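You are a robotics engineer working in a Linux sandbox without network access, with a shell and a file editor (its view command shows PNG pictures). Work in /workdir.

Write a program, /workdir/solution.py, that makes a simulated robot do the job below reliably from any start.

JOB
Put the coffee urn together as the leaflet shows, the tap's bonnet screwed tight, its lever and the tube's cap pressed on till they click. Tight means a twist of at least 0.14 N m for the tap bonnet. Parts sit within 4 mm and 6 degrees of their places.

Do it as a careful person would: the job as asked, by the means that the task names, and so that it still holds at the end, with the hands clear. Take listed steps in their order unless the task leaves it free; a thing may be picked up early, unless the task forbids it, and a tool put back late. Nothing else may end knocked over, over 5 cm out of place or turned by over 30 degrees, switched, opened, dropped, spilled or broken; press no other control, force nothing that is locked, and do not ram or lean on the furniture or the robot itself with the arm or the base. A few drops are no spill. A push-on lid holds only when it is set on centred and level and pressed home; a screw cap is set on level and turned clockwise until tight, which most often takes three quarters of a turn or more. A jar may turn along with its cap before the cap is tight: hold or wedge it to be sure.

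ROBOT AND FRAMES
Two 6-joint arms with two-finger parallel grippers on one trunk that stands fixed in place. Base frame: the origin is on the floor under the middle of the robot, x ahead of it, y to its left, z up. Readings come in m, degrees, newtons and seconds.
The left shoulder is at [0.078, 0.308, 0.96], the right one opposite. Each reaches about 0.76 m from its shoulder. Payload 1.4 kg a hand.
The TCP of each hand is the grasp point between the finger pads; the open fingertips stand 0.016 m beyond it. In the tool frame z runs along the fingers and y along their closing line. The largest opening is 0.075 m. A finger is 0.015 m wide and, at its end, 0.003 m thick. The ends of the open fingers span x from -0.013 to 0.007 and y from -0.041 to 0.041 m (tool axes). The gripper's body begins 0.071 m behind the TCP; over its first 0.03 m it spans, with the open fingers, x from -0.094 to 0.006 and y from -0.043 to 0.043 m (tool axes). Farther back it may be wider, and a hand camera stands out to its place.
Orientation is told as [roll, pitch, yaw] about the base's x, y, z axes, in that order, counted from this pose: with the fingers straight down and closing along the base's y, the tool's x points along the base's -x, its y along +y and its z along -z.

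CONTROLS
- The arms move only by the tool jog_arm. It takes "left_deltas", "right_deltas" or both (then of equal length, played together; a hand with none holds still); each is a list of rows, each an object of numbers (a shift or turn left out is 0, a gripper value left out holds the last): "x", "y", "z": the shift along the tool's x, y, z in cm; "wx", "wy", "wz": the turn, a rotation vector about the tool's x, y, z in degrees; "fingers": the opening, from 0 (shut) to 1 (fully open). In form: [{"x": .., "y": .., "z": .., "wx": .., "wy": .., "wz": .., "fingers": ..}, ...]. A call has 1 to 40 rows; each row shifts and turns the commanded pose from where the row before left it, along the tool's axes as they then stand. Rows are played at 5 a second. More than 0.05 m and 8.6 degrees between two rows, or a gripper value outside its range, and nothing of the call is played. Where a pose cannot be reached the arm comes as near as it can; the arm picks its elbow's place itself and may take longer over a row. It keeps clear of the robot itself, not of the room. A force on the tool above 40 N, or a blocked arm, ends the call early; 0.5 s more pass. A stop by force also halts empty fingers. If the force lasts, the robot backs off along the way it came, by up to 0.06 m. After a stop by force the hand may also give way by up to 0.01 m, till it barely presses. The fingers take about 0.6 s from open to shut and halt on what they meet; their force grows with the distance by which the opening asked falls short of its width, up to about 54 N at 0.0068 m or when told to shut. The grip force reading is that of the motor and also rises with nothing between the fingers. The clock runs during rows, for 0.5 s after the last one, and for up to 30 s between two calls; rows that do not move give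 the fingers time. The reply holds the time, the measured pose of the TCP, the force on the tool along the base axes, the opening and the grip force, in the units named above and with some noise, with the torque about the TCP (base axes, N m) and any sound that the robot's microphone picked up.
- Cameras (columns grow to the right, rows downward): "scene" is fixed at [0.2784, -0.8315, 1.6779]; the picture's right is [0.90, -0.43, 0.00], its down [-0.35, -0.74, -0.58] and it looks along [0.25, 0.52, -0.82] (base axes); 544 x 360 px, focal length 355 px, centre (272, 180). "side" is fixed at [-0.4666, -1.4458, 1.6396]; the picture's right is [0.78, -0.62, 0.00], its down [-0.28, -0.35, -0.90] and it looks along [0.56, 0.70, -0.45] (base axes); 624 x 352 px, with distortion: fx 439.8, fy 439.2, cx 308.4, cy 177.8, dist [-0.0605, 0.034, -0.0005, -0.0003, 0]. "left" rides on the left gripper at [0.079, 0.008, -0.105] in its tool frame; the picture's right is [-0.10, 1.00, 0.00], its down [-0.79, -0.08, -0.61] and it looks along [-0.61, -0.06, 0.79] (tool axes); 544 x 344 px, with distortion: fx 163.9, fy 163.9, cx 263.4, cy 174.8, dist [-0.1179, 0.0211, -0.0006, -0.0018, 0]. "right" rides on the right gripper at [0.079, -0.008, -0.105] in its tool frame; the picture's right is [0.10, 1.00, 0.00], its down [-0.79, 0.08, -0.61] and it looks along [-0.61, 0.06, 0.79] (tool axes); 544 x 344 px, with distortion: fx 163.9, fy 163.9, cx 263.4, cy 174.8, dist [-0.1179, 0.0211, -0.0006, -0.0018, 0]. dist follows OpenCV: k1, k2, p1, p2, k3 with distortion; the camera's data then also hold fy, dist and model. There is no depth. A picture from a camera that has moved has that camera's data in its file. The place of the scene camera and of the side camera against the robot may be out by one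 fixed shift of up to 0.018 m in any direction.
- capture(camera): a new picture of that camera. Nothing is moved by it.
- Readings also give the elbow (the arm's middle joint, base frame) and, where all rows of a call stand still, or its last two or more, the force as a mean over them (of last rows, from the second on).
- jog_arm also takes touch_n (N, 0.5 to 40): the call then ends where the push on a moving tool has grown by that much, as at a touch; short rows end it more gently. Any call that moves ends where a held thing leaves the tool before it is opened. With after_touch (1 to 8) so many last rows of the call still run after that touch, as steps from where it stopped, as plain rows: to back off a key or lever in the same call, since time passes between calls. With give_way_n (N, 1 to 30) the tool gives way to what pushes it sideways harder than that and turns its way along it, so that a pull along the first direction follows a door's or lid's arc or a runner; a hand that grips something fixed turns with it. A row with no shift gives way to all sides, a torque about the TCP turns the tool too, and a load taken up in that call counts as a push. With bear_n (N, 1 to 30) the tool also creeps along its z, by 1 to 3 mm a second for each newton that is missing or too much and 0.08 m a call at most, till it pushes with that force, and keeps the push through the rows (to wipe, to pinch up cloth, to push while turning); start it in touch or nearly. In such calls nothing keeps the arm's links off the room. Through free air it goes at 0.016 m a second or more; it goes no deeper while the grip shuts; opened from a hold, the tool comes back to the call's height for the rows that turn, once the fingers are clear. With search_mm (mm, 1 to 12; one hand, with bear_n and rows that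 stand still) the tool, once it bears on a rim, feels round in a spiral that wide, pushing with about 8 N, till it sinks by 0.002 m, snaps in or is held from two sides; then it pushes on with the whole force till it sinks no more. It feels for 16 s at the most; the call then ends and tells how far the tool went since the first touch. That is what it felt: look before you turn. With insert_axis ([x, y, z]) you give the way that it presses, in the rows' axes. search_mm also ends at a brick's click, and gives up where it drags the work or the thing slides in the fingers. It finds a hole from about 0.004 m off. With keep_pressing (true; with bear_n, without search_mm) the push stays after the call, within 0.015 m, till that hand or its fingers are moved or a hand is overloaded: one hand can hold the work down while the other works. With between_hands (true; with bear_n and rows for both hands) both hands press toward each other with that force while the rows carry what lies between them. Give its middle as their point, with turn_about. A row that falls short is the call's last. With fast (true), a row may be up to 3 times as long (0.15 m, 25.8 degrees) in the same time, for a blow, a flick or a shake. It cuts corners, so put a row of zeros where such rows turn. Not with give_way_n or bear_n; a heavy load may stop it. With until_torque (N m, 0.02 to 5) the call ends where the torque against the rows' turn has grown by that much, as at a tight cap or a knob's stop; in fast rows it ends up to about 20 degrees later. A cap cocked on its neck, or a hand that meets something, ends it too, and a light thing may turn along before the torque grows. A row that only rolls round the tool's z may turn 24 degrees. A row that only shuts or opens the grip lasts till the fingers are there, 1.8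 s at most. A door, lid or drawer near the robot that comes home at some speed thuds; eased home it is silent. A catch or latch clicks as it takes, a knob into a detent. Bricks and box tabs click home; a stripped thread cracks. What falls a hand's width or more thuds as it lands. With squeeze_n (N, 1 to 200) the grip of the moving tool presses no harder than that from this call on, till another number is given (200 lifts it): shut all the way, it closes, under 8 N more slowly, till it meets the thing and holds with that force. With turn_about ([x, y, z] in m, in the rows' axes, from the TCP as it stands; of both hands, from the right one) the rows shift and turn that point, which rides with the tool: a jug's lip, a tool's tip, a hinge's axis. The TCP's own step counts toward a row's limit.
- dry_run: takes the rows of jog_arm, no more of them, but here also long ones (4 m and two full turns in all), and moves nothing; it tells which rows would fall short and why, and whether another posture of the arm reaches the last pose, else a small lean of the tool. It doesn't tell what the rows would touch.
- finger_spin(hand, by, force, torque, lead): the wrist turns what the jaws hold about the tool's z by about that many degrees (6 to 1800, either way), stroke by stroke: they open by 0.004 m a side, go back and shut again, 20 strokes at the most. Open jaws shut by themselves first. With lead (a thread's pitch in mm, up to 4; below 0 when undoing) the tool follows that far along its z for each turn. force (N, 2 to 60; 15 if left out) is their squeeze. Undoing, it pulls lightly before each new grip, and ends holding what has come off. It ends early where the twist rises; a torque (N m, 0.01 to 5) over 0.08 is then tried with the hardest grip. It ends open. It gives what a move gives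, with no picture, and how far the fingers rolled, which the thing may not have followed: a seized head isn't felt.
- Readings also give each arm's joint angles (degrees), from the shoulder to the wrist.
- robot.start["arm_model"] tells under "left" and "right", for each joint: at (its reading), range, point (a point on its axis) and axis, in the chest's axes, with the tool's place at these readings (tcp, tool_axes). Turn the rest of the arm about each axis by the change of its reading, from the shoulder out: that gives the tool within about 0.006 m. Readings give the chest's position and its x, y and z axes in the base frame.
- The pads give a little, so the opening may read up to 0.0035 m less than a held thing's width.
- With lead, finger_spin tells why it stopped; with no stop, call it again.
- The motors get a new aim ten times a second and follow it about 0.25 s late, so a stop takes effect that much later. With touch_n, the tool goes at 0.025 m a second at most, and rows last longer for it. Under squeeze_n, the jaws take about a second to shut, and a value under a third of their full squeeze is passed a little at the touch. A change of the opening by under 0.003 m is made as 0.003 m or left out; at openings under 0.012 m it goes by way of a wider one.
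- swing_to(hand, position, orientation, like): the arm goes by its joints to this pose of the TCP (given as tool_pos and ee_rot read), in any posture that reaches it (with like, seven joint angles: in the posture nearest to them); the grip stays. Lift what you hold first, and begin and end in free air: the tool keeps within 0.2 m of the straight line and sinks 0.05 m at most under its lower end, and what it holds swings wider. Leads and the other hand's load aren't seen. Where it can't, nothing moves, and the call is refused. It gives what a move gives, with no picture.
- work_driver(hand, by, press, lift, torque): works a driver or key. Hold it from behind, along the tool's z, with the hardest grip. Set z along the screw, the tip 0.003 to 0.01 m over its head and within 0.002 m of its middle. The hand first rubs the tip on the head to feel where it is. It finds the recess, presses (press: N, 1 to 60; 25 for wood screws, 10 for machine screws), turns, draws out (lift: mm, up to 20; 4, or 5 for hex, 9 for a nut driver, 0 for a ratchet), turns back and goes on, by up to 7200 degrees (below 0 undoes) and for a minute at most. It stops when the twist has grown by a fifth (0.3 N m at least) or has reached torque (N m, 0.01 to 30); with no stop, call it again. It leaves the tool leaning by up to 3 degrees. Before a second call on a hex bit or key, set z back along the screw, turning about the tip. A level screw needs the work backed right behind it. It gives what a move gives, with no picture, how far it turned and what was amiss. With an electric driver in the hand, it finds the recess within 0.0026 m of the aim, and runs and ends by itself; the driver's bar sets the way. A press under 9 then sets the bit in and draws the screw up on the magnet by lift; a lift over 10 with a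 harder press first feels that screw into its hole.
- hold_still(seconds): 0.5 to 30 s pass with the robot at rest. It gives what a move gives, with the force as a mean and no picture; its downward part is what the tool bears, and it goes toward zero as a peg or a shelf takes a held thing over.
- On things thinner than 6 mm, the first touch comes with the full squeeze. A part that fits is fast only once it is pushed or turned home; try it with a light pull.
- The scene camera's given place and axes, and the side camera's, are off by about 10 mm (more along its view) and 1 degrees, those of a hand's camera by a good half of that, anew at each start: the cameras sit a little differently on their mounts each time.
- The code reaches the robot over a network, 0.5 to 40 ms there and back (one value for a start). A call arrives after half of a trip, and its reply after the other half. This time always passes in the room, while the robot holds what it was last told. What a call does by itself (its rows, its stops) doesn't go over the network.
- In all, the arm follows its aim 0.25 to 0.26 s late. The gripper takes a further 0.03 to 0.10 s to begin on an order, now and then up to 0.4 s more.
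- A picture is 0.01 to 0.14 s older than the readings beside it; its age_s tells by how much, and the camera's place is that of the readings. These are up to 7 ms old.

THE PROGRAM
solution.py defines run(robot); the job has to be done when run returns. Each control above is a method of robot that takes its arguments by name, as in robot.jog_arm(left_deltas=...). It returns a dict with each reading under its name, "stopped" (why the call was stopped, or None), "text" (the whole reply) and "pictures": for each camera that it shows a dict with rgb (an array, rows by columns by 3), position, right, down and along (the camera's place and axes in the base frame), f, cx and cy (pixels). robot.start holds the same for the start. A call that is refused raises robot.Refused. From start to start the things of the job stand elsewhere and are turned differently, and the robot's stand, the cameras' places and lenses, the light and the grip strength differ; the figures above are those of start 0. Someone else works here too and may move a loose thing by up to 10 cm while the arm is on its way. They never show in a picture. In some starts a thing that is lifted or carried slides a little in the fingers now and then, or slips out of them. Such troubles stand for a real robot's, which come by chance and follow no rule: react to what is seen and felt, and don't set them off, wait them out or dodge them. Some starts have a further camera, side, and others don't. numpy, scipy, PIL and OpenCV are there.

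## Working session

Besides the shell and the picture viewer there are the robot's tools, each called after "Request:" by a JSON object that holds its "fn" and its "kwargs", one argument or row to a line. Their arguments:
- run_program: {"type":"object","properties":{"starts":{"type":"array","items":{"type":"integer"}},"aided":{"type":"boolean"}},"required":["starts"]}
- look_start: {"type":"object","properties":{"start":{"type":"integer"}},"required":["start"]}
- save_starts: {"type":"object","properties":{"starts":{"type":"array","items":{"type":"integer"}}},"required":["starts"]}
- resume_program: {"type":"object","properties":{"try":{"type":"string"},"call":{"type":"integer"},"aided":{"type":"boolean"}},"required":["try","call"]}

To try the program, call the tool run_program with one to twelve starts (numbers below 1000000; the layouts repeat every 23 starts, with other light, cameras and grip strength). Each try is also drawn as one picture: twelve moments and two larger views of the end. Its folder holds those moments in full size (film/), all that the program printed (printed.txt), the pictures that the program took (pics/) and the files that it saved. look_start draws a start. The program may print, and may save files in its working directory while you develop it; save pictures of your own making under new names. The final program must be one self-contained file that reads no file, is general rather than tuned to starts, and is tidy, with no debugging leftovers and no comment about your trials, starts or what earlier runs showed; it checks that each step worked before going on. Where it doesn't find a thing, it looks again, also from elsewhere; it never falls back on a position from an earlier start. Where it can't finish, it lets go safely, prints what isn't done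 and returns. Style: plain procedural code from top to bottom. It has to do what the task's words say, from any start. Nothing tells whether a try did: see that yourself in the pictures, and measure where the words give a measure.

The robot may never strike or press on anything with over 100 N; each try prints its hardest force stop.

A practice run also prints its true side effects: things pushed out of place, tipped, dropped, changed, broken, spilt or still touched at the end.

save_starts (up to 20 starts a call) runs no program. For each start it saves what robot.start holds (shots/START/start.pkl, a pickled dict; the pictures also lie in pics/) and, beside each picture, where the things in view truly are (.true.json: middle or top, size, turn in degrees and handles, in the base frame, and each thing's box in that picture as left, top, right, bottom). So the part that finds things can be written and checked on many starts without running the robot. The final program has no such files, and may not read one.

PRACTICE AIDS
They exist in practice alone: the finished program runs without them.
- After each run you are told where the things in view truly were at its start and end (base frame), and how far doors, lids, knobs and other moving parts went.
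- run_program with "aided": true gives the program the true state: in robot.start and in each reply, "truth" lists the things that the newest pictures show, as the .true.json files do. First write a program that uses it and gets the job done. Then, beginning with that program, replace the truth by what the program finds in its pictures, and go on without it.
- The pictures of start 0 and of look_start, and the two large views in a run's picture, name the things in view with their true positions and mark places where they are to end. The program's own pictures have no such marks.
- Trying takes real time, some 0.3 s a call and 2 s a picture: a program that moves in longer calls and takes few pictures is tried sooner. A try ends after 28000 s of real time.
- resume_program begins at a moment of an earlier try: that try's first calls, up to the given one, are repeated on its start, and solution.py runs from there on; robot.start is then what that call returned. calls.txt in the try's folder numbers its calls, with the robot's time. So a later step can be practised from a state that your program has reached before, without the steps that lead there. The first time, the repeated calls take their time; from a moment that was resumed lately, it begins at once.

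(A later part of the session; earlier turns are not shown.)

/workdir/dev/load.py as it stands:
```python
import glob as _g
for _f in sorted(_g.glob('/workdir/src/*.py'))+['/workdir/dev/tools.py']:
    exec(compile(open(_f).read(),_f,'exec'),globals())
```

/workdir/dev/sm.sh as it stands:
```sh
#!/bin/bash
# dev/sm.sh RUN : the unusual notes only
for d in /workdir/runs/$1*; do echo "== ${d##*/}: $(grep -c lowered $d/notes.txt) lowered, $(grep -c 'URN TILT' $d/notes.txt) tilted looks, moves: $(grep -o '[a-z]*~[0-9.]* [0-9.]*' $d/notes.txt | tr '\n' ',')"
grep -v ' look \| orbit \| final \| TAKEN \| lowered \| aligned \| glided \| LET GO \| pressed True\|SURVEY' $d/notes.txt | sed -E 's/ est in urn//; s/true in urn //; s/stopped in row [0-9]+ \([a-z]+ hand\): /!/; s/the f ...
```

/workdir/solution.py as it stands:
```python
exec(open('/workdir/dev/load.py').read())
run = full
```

Request:
{"fn": "run_program", "kwargs": {
  "starts": [0,1,3,5,13,14],
  "aided": true
}}

```text
start 0: the program ran to its end; ended at 738 s after 538 calls; force stops 0; side effects: none; picture: runs/046_start0/film.png
truly, at the start (base frame, m): coffee urn middle [0.675, -0.125, 0.87], turned -89.0 degrees; tap plunger middle [0.495, 0.223, 0.789], turned -96.0 degrees; tap spring middle [0.489, 0.168, 0.77], turned -96.0 degrees; sight tube middle [0.478, 0.054, 0.831], turned -96.0 degrees; pump stem middle [0.463, -0.062, 0.835], turned 10.0 degrees; coffee basket middle [0.667, -0.376, 0.775], turned 168.0 degrees; spreader plate middle [0.523, -0.587, 0.748], turned 16.0 degrees; urn lid middle [0.764, 0.185, 0.764], turned -28.0 degrees; tap bonnet middle [0.574, 0.159, 0.749], turned -34.0 degrees; tap lever middle [0.484, 0.111, 0.788], turned -96.0 degrees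; tube cap middle [0.462, -0.271, 0.752], turned -2.0 degrees; tap parts board middle [0.486, 0.138, 0.756], turned -96.0 degrees
truly, at the end (base frame, m): coffee urn middle [0.497, -0.115, 0.87], turned -128.0 degrees; tap plunger middle [0.401, -0.04, 0.845], turned -128.0 degrees; sight tube middle [0.413, -0.176, 0.91], turned -98.0 degrees; pump stem middle [0.53, -0.141, 0.885], turned -26.0 degrees; coffee basket middle [0.529, -0.141, 0.937], turned 161.0 degrees; spreader plate middle [0.53, -0.141, 0.972], turned 39.0 degrees; urn lid middle [0.53, -0.14, 1.015], turned -65.0 degrees; tap bonnet middle [0.4, -0.04, 0.851], turned -59.0 degrees; tap lever middle [0.401, -0.04, 0.887], turned -129.0 degrees; tube cap middle [0.413, -0.176, 0.99], turned -31.0 degrees
The urn is put together.

start 1: the program ran to its end; ended at 1104 s after 802 calls; force stops 1, the hardest at 40 N; side effects: none; picture: runs/046_start1/film.png
truly, at the start (base frame, m): coffee urn middle [0.681, 0.04, 0.87], turned 173.0 degrees; tap plunger middle [0.41, 0.359, 0.789], turned -70.0 degrees; tap spring middle [0.428, 0.307, 0.77], turned -70.0 degrees; sight tube middle [0.467, 0.199, 0.831], turned -70.0 degrees; pump stem middle [0.603, -0.175, 0.835], turned 36.0 degrees; coffee basket middle [0.686, -0.365, 0.775], turned -1.0 degrees; spreader plate middle [0.494, -0.385, 0.748], turned 46.0 degrees; urn lid middle [0.653, 0.388, 0.764], turned -162.0 degrees; tap bonnet middle [0.427, -0.027, 0.749], turned -24.0 degrees; tap lever middle [0.448, 0.253, 0.788], turned -70.0 degrees; tube cap middle [0.368, -0.243, 0.752], turned -64.0 degrees; tap parts board middle [0.439, 0.279, 0.756], turned -70.0 degrees
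truly, at the end (base frame, m): coffee urn middle [0.573, 0.043, 0.87], turned -179.0 degrees; tap plunger middle [0.571, 0.165, 0.845], turned -69.0 degrees; sight tube middle [0.473, 0.07, 0.91], turned -89.0 degrees; pump stem middle [0.573, 0.0, 0.885], turned 57.0 degrees; coffee basket middle [0.573, 0.0, 0.937], turned 39.0 degrees; spreader plate middle [0.574, 0.0, 0.972], turned 88.0 degrees; urn lid middle [0.575, 0.0, 1.015], turned 169.0 degrees; tap bonnet middle [0.571, 0.165, 0.851], turned -81.0 degrees; tap lever middle [0.571, 0.165, 0.887], turned 0.0 degrees; tube cap middle [0.473, 0.07, 0.99], turned -34.0 degrees
Setback: the left arm was stopped: stopped in row 4 (left hand): the force on the tool passed its limit at 40 N (the readings are from after the stop); the commanded pose is now the measured one
The urn is put together.

start 3: the program ran to its end; ended at 730 s after 496 calls; force stops 0; side effects: none; picture: runs/046_start3/film.png
truly, at the start (base frame, m): coffee urn middle [0.634, -0.005, 0.87], turned -96.0 degrees; tap plunger middle [0.399, 0.29, 0.789], turned -93.0 degrees; tap spring middle [0.396, 0.235, 0.77], turned -93.0 degrees; sight tube middle [0.39, 0.12, 0.831], turned -93.0 degrees; pump stem middle [0.343, -0.273, 0.835], turned 157.0 degrees; coffee basket middle [0.583, -0.282, 0.775], turned 83.0 degrees; spreader plate middle [0.437, -0.515, 0.748], turned 114.0 degrees; urn lid middle [0.729, 0.268, 0.764], turned -113.0 degrees; tap bonnet middle [0.363, -0.157, 0.749], turned 75.0 degrees; tap lever middle [0.393, 0.177, 0.788], turned -93.0 degrees; tube cap middle [0.481, -0.175, 0.752], turned -108.0 degrees; tap parts board middle [0.394, 0.205, 0.756], turned -93.0 degrees
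truly, at the end (base frame, m): coffee urn middle [0.528, -0.036, 0.87], turned -81.0 degrees; tap plunger middle [0.407, -0.054, 0.845], turned -125.0 degrees; sight tube middle [0.516, -0.138, 0.91], turned -131.0 degrees; pump stem middle [0.57, -0.028, 0.885], turned 166.0 degrees; coffee basket middle [0.57, -0.028, 0.937], turned 110.0 degrees; spreader plate middle [0.57, -0.028, 0.972], turned -130.0 degrees; urn lid middle [0.57, -0.028, 1.015], turned -145.0 degrees; tap bonnet middle [0.407, -0.055, 0.851], turned 87.0 degrees; tap lever middle [0.407, -0.054, 0.887], turned -81.0 degrees; tube cap middle [0.516, -0.138, 0.99], turned -99.0 degrees
Setback: the spreader plate is not where it was
The urn is put together.

start 5: the program ran to its end; ended at 777 s after 553 calls; force stops 0; side effects: none; picture: runs/046_start5/film.png
truly, at the start (base frame, m): coffee urn middle [0.665, 0.141, 0.87], turned 178.0 degrees; tap plunger middle [0.343, 0.416, 0.789], turned -86.0 degrees; tap spring middle [0.347, 0.361, 0.77], turned -86.0 degrees; sight tube middle [0.356, 0.246, 0.831], turned -86.0 degrees; pump stem middle [0.42, 0.14, 0.835], turned -131.0 degrees; coffee basket middle [0.597, -0.119, 0.775], turned 180.0 degrees; spreader plate middle [0.532, -0.34, 0.748], turned -81.0 degrees; urn lid middle [0.625, 0.467, 0.764], turned 94.0 degrees; tap bonnet middle [0.43, 0.251, 0.749], turned 78.0 degrees; tap lever middle [0.352, 0.303, 0.788], turned -86.0 degrees; tube cap middle [0.381, 0.0, 0.752], turned 27.0 degrees; tap parts board middle [0.35, 0.331, 0.756], turned -86.0 degrees
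truly, at the end (base frame, m): coffee urn middle [0.532, 0.063, 0.87], turned -172.0 degrees; tap plunger middle [0.515, 0.184, 0.845], turned -127.0 degrees; tap spring middle [0.516, 0.185, 0.844], turned -43.0 degrees; sight tube middle [0.429, 0.077, 0.91], turned -92.0 degrees; pump stem middle [0.537, 0.021, 0.885], turned -173.0 degrees; coffee basket middle [0.538, 0.021, 0.937], turned -164.0 degrees; spreader plate middle [0.537, 0.021, 0.972], turned -42.0 degrees; urn lid middle [0.538, 0.021, 1.015], turned 52.0 degrees; tap bonnet middle [0.515, 0.184, 0.851], turned 165.0 degrees; tap lever middle [0.515, 0.184, 0.887], turned -171.0 degrees; tube cap middle [0.43, 0.077, 0.99], turned 34.0 degrees; tap parts board middle [0.35, 0.331, 0.756], turned -86.0 degrees
Setback: the coffee urn is not where it was
The urn is put together.

start 13: the program ran to its end; ended at 849 s after 582 calls; force stops 0; side effects: none; picture: runs/046_start13/film.png
truly, at the start (base frame, m): coffee urn middle [0.56, 0.549, 0.87], turned 145.0 degrees; tap plunger middle [0.076, 0.565, 0.789], turned -51.0 degrees; tap spring middle [0.11, 0.522, 0.77], turned -51.0 degrees; sight tube middle [0.183, 0.433, 0.831], turned -51.0 degrees; pump stem middle [0.368, 0.362, 0.835], turned 57.0 degrees; coffee basket middle [0.51, 0.196, 0.775], turned 129.0 degrees; spreader plate middle [0.684, 0.025, 0.748], turned 2.0 degrees; urn lid middle [0.344, 0.779, 0.764], turned 51.0 degrees; tap bonnet middle [0.185, 0.558, 0.749], turned -162.0 degrees; tap lever middle [0.147, 0.477, 0.788], turned -51.0 degrees; tube cap middle [0.259, 0.484, 0.752], turned -171.0 degrees; tap parts board middle [0.129, 0.499, 0.756], turned -51.0 degrees
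truly, at the end (base frame, m): coffee urn middle [0.496, 0.478, 0.87], turned -141.0 degrees; tap plunger middle [0.418, 0.572, 0.845], turned -105.0 degrees; sight tube middle [0.4, 0.437, 0.91], turned -141.0 degrees; pump stem middle [0.522, 0.444, 0.885], turned 76.0 degrees; coffee basket middle [0.523, 0.444, 0.937], turned 168.0 degrees; spreader plate middle [0.524, 0.443, 0.972], turned 80.0 degrees; urn lid middle [0.524, 0.444, 1.015], turned 8.0 degrees; tap bonnet middle [0.419, 0.573, 0.851], turned 97.0 degrees; tap lever middle [0.418, 0.572, 0.887], turned -142.0 degrees; tube cap middle [0.401, 0.437, 0.99], turned -152.0 degrees; tap parts board middle [0.129, 0.499, 0.756], turned -51.0 degrees
Setback: the spreader plate has slipped out of the left hand
The urn is put together.

start 14: the program ran to its end; ended at 1053 s after 602 calls; force stops 0; side effects: none; picture: runs/046_start14/film.png
truly, at the start (base frame, m): coffee urn middle [0.745, 0.12, 0.87], turned 10.0 degrees; tap plunger middle [0.482, 0.38, 0.789], turned -90.0 degrees; tap spring middle [0.482, 0.325, 0.77], turned -90.0 degrees; sight tube middle [0.483, 0.21, 0.831], turned -90.0 degrees; pump stem middle [0.477, -0.176, 0.835], turned -147.0 degrees; coffee basket middle [0.676, -0.229, 0.775], turned -71.0 degrees; spreader plate middle [0.452, -0.347, 0.748], turned -86.0 degrees; urn lid middle [0.738, 0.436, 0.764], turned -30.0 degrees; tap bonnet middle [0.451, 0.107, 0.749], turned 116.0 degrees; tap lever middle [0.483, 0.267, 0.788], turned -90.0 degrees; tube cap middle [0.421, 0.032, 0.752], turned -72.0 degrees; tap parts board middle [0.482, 0.295, 0.756], turned -90.0 degrees
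truly, at the end (base frame, m): coffee urn middle [0.655, 0.086, 0.87], turned -14.0 degrees; tap plunger middle [0.482, 0.38, 0.789], turned -90.0 degrees; tap spring middle [0.482, 0.325, 0.77], turned -90.0 degrees; sight tube middle [0.483, 0.21, 0.831], turned -90.0 degrees; pump stem middle [0.477, -0.176, 0.835], turned -147.0 degrees; coffee basket middle [0.676, -0.229, 0.775], turned -71.0 degrees; spreader plate middle [0.452, -0.347, 0.748], turned -86.0 degrees; urn lid middle [0.738, 0.436, 0.764], turned -30.0 degrees; tap bonnet middle [0.58, 0.387, 0.749], turned 36.0 degrees; tap lever middle [0.483, 0.267, 0.788], turned -90.0 degrees; tube cap middle [0.598, 0.308, 0.752], turned -32.0 degrees
Setback: the coffee urn is not where it was
Setback: the coffee urn is not where it was
Setback: the coffee urn is not where it was
Setback: the coffee urn is not where it was
Setback: the coffee urn is not where it was
Setback: the coffee urn is not where it was
Setback: the coffee urn is not where it was
Setback: the pump stem is not where it was
Not done: the urn still lacks the tap plunger, tap spring, tap bonnet, tap lever, sight tube, tube cap, pump stem, coffee basket, spreader plate, urn lid.
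```

```bash
cd /workdir; W=200 dev/sm.sh 046 | grep -v "on purpose\|FIND urn.*(((" | sed -E "s/\['F.*//; s/planned/pl/; s/urn est//" | awk '!/FIND urn/ || /None/'
```

```text
== 046_start0: 18 lowered, 0 tilted looks, moves: urn~0.71 0.79,urn~0.66 0.89,cap~0.44 0.59,cap~0.57 0.94,urn~0.66 0.76,stem~0.76 0.85,urn~0.82 0.84,urn~0.78 0.80,urn~0.74 0.81,
75 133s HAULED right 0.030 pl [0.528 -0.117] -178  [0.660 -0.183] -179 true [0.660 -0.193 ] -180 tilt 0
112 189s HAULED right 0.030 pl [0.530 -0.112] 146  [0.529 -0.133] 143 true [0.53 -0.140] 142 tilt 0
364 542s SEATED False [290. -49.1 0.1] stem [-135.2 256.6 0.9] tilt 0.1 | [-134.7 256.8] z [0. 190.] tilt 0 yaw 87
429 609s SEATED False [270.7 -160.6 0.3] basket [-252.8 99.4 1.4] tilt 0.3 | [-252.8 101. ] z [0. 70.] tilt 0 yaw -64
468 655s SEATED False [445.7 -222.6 0.1] spreader plate [-270.5 354.3 1.4] tilt 0.1 | [-269.2 355.9] z [0. 16.] tilt 0 yaw 144
501 691s SEATED False [401.8 -250.5 0.2] urn lid [17. -401.7 0.5] tilt 0.2 | [16.1 -400.8] z [0. 48.] tilt 0 yaw 100
536 729s SEATED True [1.1 -0.3 0.3] urn lid [0.9 -0.6 250.7] tilt 0.3 | [0.4 -0.6] z [251. 299.] tilt 0 yaw 63
538 738s END [] real 1745
== 046_start1: 17 lowered, 0 tilted looks, moves: urn~0.88 0.90,bonnet~0.82 0.80,urn~0.76 0.83,urn~0.83 0.89,urn~0.82 0.85,lever~0.75 0.85,urn~0.61 0.71,urn~0.85 0.88,plate~0.56 0.61,plate~0.61 0.91,urn~0.60 0.66,
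144 240s FIND basket None -> None true (([0.686, -0.365, 0.74 ]), -1, 0)
161 266s FIND basket None -> None true (([0.686, -0.365, 0.74 ]), -1, 0)
178 291s FIND basket None -> None true (([0.686, -0.365, 0.74 ]), -1, 0)
178 291s HAULED left 0.012 pl [0.568 -0.000] 90  [0.570 0.003 ] 90 true [0.573 0.003] 90 tilt 0
227 355s FIND basket None -> None true (([0.686, -0.365, 0.74 ]), -1, 0)
244 378s FIND basket None -> None true (([0.686, -0.365, 0.74 ]), -1, 0)
261 403s FIND basket None -> None true (([0.686, -0.365, 0.74 ]), -1, 0)
309 464s FIND basket None -> None true (([0.686, -0.365, 0.74 ]), -1, 0)
326 488s FIND basket None -> None true (([0.686, -0.365, 0.74 ]), -1, 0)
343 513s FIND basket None -> None true (([0.686, -0.365, 0.74 ]), -1, 0)
348 525s TROUBLE the left arm was stopped: !, 'take', 'approach', 'travel'] 
369 555s FIND basket None -> (([0.684, -0.364 , 0.74 ]), 0) true (([0.686, -0.365, 0.74 ]), -1, 0)
664 936s SEATED False [178.3 -49.1 0.2] stem [-176.6 -25.9 0.9] tilt 0.2 | [-176.7 -26.2] z [0. 190.] tilt 0 yaw -145
693 973s SEATED False [381.7 -160.4 0.2] basket [-368.3 -103.8 1.6] tilt 0.2 | [-368.1 -105.9] z [0. 70.] tilt 0 yaw 178
732 1020s SEATED False [393.6 -222.6 0.2] spreader plate [-384.7 85.8 1.4] tilt 0.2 | [-384.7 86.5] z [0. 16.] tilt 0 yaw -135
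766 1058s SEATED False [395.2 -251.6 0.2] urn lid [384.8 -88.4 -0.6] tilt 0.2 | [385.4 -86. ] z [0. 48.] tilt 0 yaw 17
800 1095s SEATED True [1.9 -0.9 0.3] urn lid [-1.9 0.1 250.1] tilt 0.3 | [-1.2 -1.2] z [251. 299.] tilt 0 yaw -12
802 1104s END [] real 2427
== 046_start13: 14 lowered, 0 tilted looks, moves: urn~0.75 0.80,urn~0.78 0.77,urn~0.60 0.69,plate~0.77 0.94,plate~0.90 0.96,plate~0.57 0.72,plate~0.60 0.62,plate~0.73 0.93,urn~0.79 0.82,lid~0.15 0.82,
59 114s HAULED left 0.012 pl [0.502 0.514] 70  [0.500 0.516] 69 true [0.512 0.512] 69 tilt 0
96 169s HAULED left 0.012 pl [0.497 0.477] 111  [0.506 0.473] 109 true [0.516 0.469] 109 tilt 0
133 225s HAULED left 0.012 pl [0.508 0.450] 132  [0.512 0.448] 129 true [0.522 0.444] 129 tilt 0
396 597s SEATED False [174.6 -50.2 0.4] stem [32.1 171.2 -0.2] tilt 0.4 | [32.2 172.5] z [0. 190.] tilt 0 yaw -162
425 631s SEATED False [247.4 -160.7 0.4] basket [-185.5 164.4 1.3] tilt 0.4 | [-186.1 166.6] z [0. 70.] tilt 0 yaw -90
462 671s SEATED False [447.8 -222.2 0.3] spreader plate [-427.9 135.2 1.8] tilt 0.3 | [-428.5 139. ] z [0. 16.] tilt 0 yaw 143
473 686s TROUBLE the spreader plate has slipped out of the left hand ['fetch', 'take', 'check_hold'] 
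516 772s RECOVER spreader plate True 0.92(0.691 0.024 0.748 t0 b-93) others ['0.92(0.693 0.024 0.748 t0 b-126)', '0.92(0.691 0.024 0.748 t0 b-93)', '0.92(0.691 0.024 0.748 t0 b-92)'] true ([0.699, 0.0
516 772s SEATED False [460.2 -222.2 0.3] spreader plate [-442.5 128.5 1.8] tilt 0.3 | [-441.8 130.5] z [0. 16.] tilt 0 yaw 152
549 815s SEATED False [381.5 -251.9 0.3] urn lid [374.3 -72.8 -0.9] tilt 0.3 | [371.4 -71.3] z [0. 48.] tilt 0 yaw -168
581 846s SEATED True [1.1 -0.6 0.4] urn lid [-0.5 -1. 250.4] tilt 0.4 | [-2.2 -0.4] z [251. 299.] tilt 0 yaw 149
582 849s END [] real 1960
== 046_start14: 2 lowered, 0 tilted looks, moves: 
144 267s FIND basket None -> None true (([0.676, -0.229, 0.74 ]), -71, 0)
144 267s FIND stem None -> None true (([0.477, -0.176, 0.74 ]), -147, 0)
161 295s FIND basket None -> None true (([0.676, -0.229, 0.74 ]), -71, 0)
161 295s FIND stem None -> None true (([0.477, -0.176, 0.74 ]), -147, 0)
178 322s FIND basket None -> None true (([0.676, -0.229, 0.74 ]), -71, 0)
178 322s FIND stem None -> None true (([0.477, -0.176, 0.74 ]), -147, 0)
178 322s HAULED left 0.012 pl [0.671 0.176] -90  [0.669 0.140] -103 true [0.665 0.126] -104 tilt 0
182 338s TROUBLE the urn is not where it was ['bring_urn_near', 'haul', 'approach', 'expect', 'lose'] 
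204 369s FIND basket None -> None true (([0.676, -0.229, 0.74 ]), -71, 0)
204 369s FIND stem None -> None true (([0.477, -0.176, 0.74 ]), -147, 0)
221 398s FIND basket None -> None true (([0.676, -0.229, 0.74 ]), -71, 0)
221 398s FIND stem None -> None true (([0.477, -0.176, 0.74 ]), -147, 0)
238 426s FIND basket None -> None true (([0.676, -0.229, 0.74 ]), -71, 0)
238 426s FIND stem None -> None true (([0.477, -0.176, 0.74 ]), -147, 0)
242 442s TROUBLE the urn is not where it was ['bring_urn_near', 'haul', 'approach', 'expect', 'lose'] 
263 472s FIND basket None -> None true (([0.676, -0.229, 0.74 ]), -71, 0)
263 472s FIND stem None -> None true (([0.477, -0.176, 0.74 ]), -147, 0)
280 501s FIND basket None -> None true (([0.676, -0.229, 0.74 ]), -71, 0)
280 501s FIND stem None -> None true (([0.477, -0.176, 0.74 ]), -147, 0)
297 529s FIND basket None -> None true (([0.676, -0.229, 0.74 ]), -71, 0)
297 529s FIND stem None -> None true (([0.477, -0.176, 0.74 ]), -147, 0)
301 545s TROUBLE the urn is not where it was ['bring_urn_near', 'haul', 'approach', 'expect', 'lose'] 
322 575s FIND basket None -> None true (([0.676, -0.229, 0.74 ]), -71, 0)
322 575s FIND stem None -> None true (([0.477, -0.176, 0.74 ]), -147, 0)
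339 604s FIND basket None -> None true (([0.676, -0.229, 0.74 ]), -71, 0)
339 604s FIND stem None -> None true (([0.477, -0.176, 0.74 ]), -147, 0)
356 632s FIND basket None -> None true (([0.676, -0.229, 0.74 ]), -71, 0)
356 632s FIND stem None -> None true (([0.477, -0.176, 0.74 ]), -147, 0)
360 648s TROUBLE the urn is not where it was ['bring_urn_near', 'haul', 'approach', 'expect', 'lose'] 
381 678s FIND basket None -> None true (([0.676, -0.229, 0.74 ]), -71, 0)
381 678s FIND stem None -> None true (([0.477, -0.176, 0.74 ]), -147, 0)
398 707s FIND basket None -> (([0.686, -0.215, 0.740]), 0) true (([0.676, -0.229, 0.74 ]), -71, 0)
398 707s FIND stem None -> None true (([0.477, -0.176, 0.74 ]), -147, 0)
415 735s FIND stem None -> None true (([0.477, -0.176, 0.74 ]), -147, 0)
439 782s TROUBLE the urn is not where it was ['bring_urn_near', 'haul', 'approach', 'expect', 'lose'] 
460 813s FIND stem None -> None true (([0.477, -0.176, 0.74 ]), -147, 0)
477 841s FIND stem None -> None true (([0.477, -0.176, 0.74 ]), -147, 0)
494 866s FIND stem None -> None true (([0.477, -0.176, 0.74 ]), -147, 0)
498 879s TROUBLE the urn is not where it was ['bring_urn_near', 'haul', 'approach', 'expect', 'lose'] 
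519 909s FIND stem None -> None true (([0.477, -0.176, 0.74 ]), -147, 0)
536 937s FIND stem None -> None true (([0.477, -0.176, 0.74 ]), -147, 0)
553 962s FIND stem None -> None true (([0.477, -0.176, 0.74 ]), -147, 0)
558 976s TROUBLE the urn is not where it was ['bring_urn_near', 'haul', 'approach', 'expect', 'lose'] 
579 1006s FIND stem None -> (([0.485, -0.164, 0.74 ]), 0) true (([0.477, -0.176, 0.74 ]), -147, 0)
601 1049s TROUBLE the stem is not where it was ['bring_urn_near', 'set_aside', 'take', 'approach', 'expect', 'lose'] 
602 1053s END ['plunger', 'spring', 'bonnet', 'lever', 'tube', 'tube cap', 'stem', 'basket', 'spreader plate', 'urn lid'] real 1952
== 046_start3: 15 lowered, 0 tilted looks, moves: urn~0.73 0.88,urn~0.60 0.76,urn~0.78 0.81,urn~0.89 0.90,urn~0.67 0.73,urn~0.70 0.81,urn~0.61 0.65,urn~0.75 0.82,urn~0.72 0.84,urn~0.39 0.67,urn~0.76 0.80,
59 117s HAULED left 0.030 pl [0.552 -0.038] -170  [0.57 -0.036] -172 true [0.570 -0.029] -171 tilt 0
318 480s SEATED False [333.6 -48.4 0.2] stem [263.1 205.3 1.6] tilt 0.2 | [261.6 205.1] z [0. 190.] tilt 0 yaw -122
347 518s SEATED False [252.2 -160.5 0.3] basket [28.3 251.8 1.5] tilt 0.3 | [26. 251.6] z [0. 70.] tilt 0 yaw 164
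387 566s SEATED False [502.6 -221.3 0.2] spreader plate [209.1 458. 2.7] tilt 0.2 | [206.7 458.9] z [0. 16.] tilt 0 yaw -165
393 575s TROUBLE the spreader plate is not where it was ['fetch', 'take', 'approach', 'expect', 'lose'] 
428 644s RECOVER spreader plate True 0.95(0.355 -0.495 0.748 t0 b112) others ['0.96(0.354 -0.494 0.748 t0 b59)', '0.95(0.355 -0.495 0.748 t0 b112)', '0.95(0.354 -0.494 0.748 t0 b109)'] true ([0.361, -
428 644s SEATED False [505.6 -221.7 0.2] spreader plate [279.7 421.9 2.3] tilt 0.2 | [277.8 422.3] z [0. 16.] tilt 0 yaw -165
461 683s SEATED False [335.7 -250.7 0.3] urn lid [-203.1 -267.1 0.3] tilt 0.3 | [-204.2 -268.8] z [0. 48.] tilt 0 yaw -32
494 721s SEATED True [0.6 -0.4 0.3] urn lid [0.3 -0.4 250.6] tilt 0.3 | [-0.9 -1.3] z [251. 299.] tilt 0 yaw -64
496 730s END [] real 1715
== 046_start5: 16 lowered, 0 tilted looks, moves: urn~0.58 0.75,urn~0.73 0.75,urn~0.78 0.82,urn~0.78 0.79,urn~0.83 0.86,urn~0.81 0.85,urn~0.67 0.73,urn~0.74 0.82,
44 92s TROUBLE the urn is not where it was ['bring_urn_near', 'haul', 'approach', 'expect', 'lose'] 
102 181s HAULED left 0.012 pl [0.593 0.017] 125  [0.594 0.016] 126 true [0.596 0.022] 126 tilt 0
139 240s HAULED right 0.012 pl [0.531 0.017] 98  [0.535 0.016] 97 true [0.538 0.021] 98 tilt 0
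417 612s SEATED False [167.4 -50.1 0.2] stem [133.9 99.9 -0.1] tilt 0.2 | [133.7 100.2] z [0. 190.] tilt 0 yaw 41
446 649s SEATED False [203. -161.3 0.4] basket [-187.6 80.1 0.7] tilt 0.4 | [-187.2 80.7] z [0. 70.] tilt 0 yaw -8
485 696s SEATED False [360.5 -221.9 0.2] spreader plate [-356.8 55.8 2.1] tilt 0.2 | [-357.2 56.1] z [0. 16.] tilt 0 yaw 91
518 733s SEATED False [454.6 -251.6 0.2] urn lid [428.9 -150.2 -0.6] tilt 0.2 | [429. -148.3] z [0. 48.] tilt 0 yaw -94
551 769s SEATED True [1.1 0.4 0.2] urn lid [-0.9 0.7 251.4] tilt 0.2 | [-0.6 -0.1] z [251. 299.] tilt 0 yaw -136
553 777s END [] real 1808
```

```bash
cd /workdir && ls && wc -l src/*.py && ls runs | tail -20 && cat dev/stub.sh dev/build.sh
```

```text
dev
k0.py
pics
runs
shots
solution.py
src
start0
tab.py
  148 src/a_geometry.py
   58 src/b_shapes.py
  213 src/c_state.py
  250 src/d_vision.py
   87 src/d_vision2.py
  237 src/e_motion.py
  314 src/f_survey.py
  204 src/g_handle.py
  182 src/h_put.py
  117 src/i_urn.py
   89 src/j_main.py
 1899 total
043_start4
043_start6
043_start7
043_start8
044_start10
044_start11
044_start12
044_start22
044_start4
044_start6
044_start7
044_start8
045_start18
045_start8
046_start0
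046_start1
046_start13
046_start14
046_start3
046_start5
#!/bin/bash
printf "exec(open('/workdir/dev/load.py').read())\nrun = full\n" > /workdir/solution.py
#!/bin/bash
cat /workdir/src/*.py > /workdir/solution.py; cd /workdir; python3 -c "import solution" && wc solution.py
```

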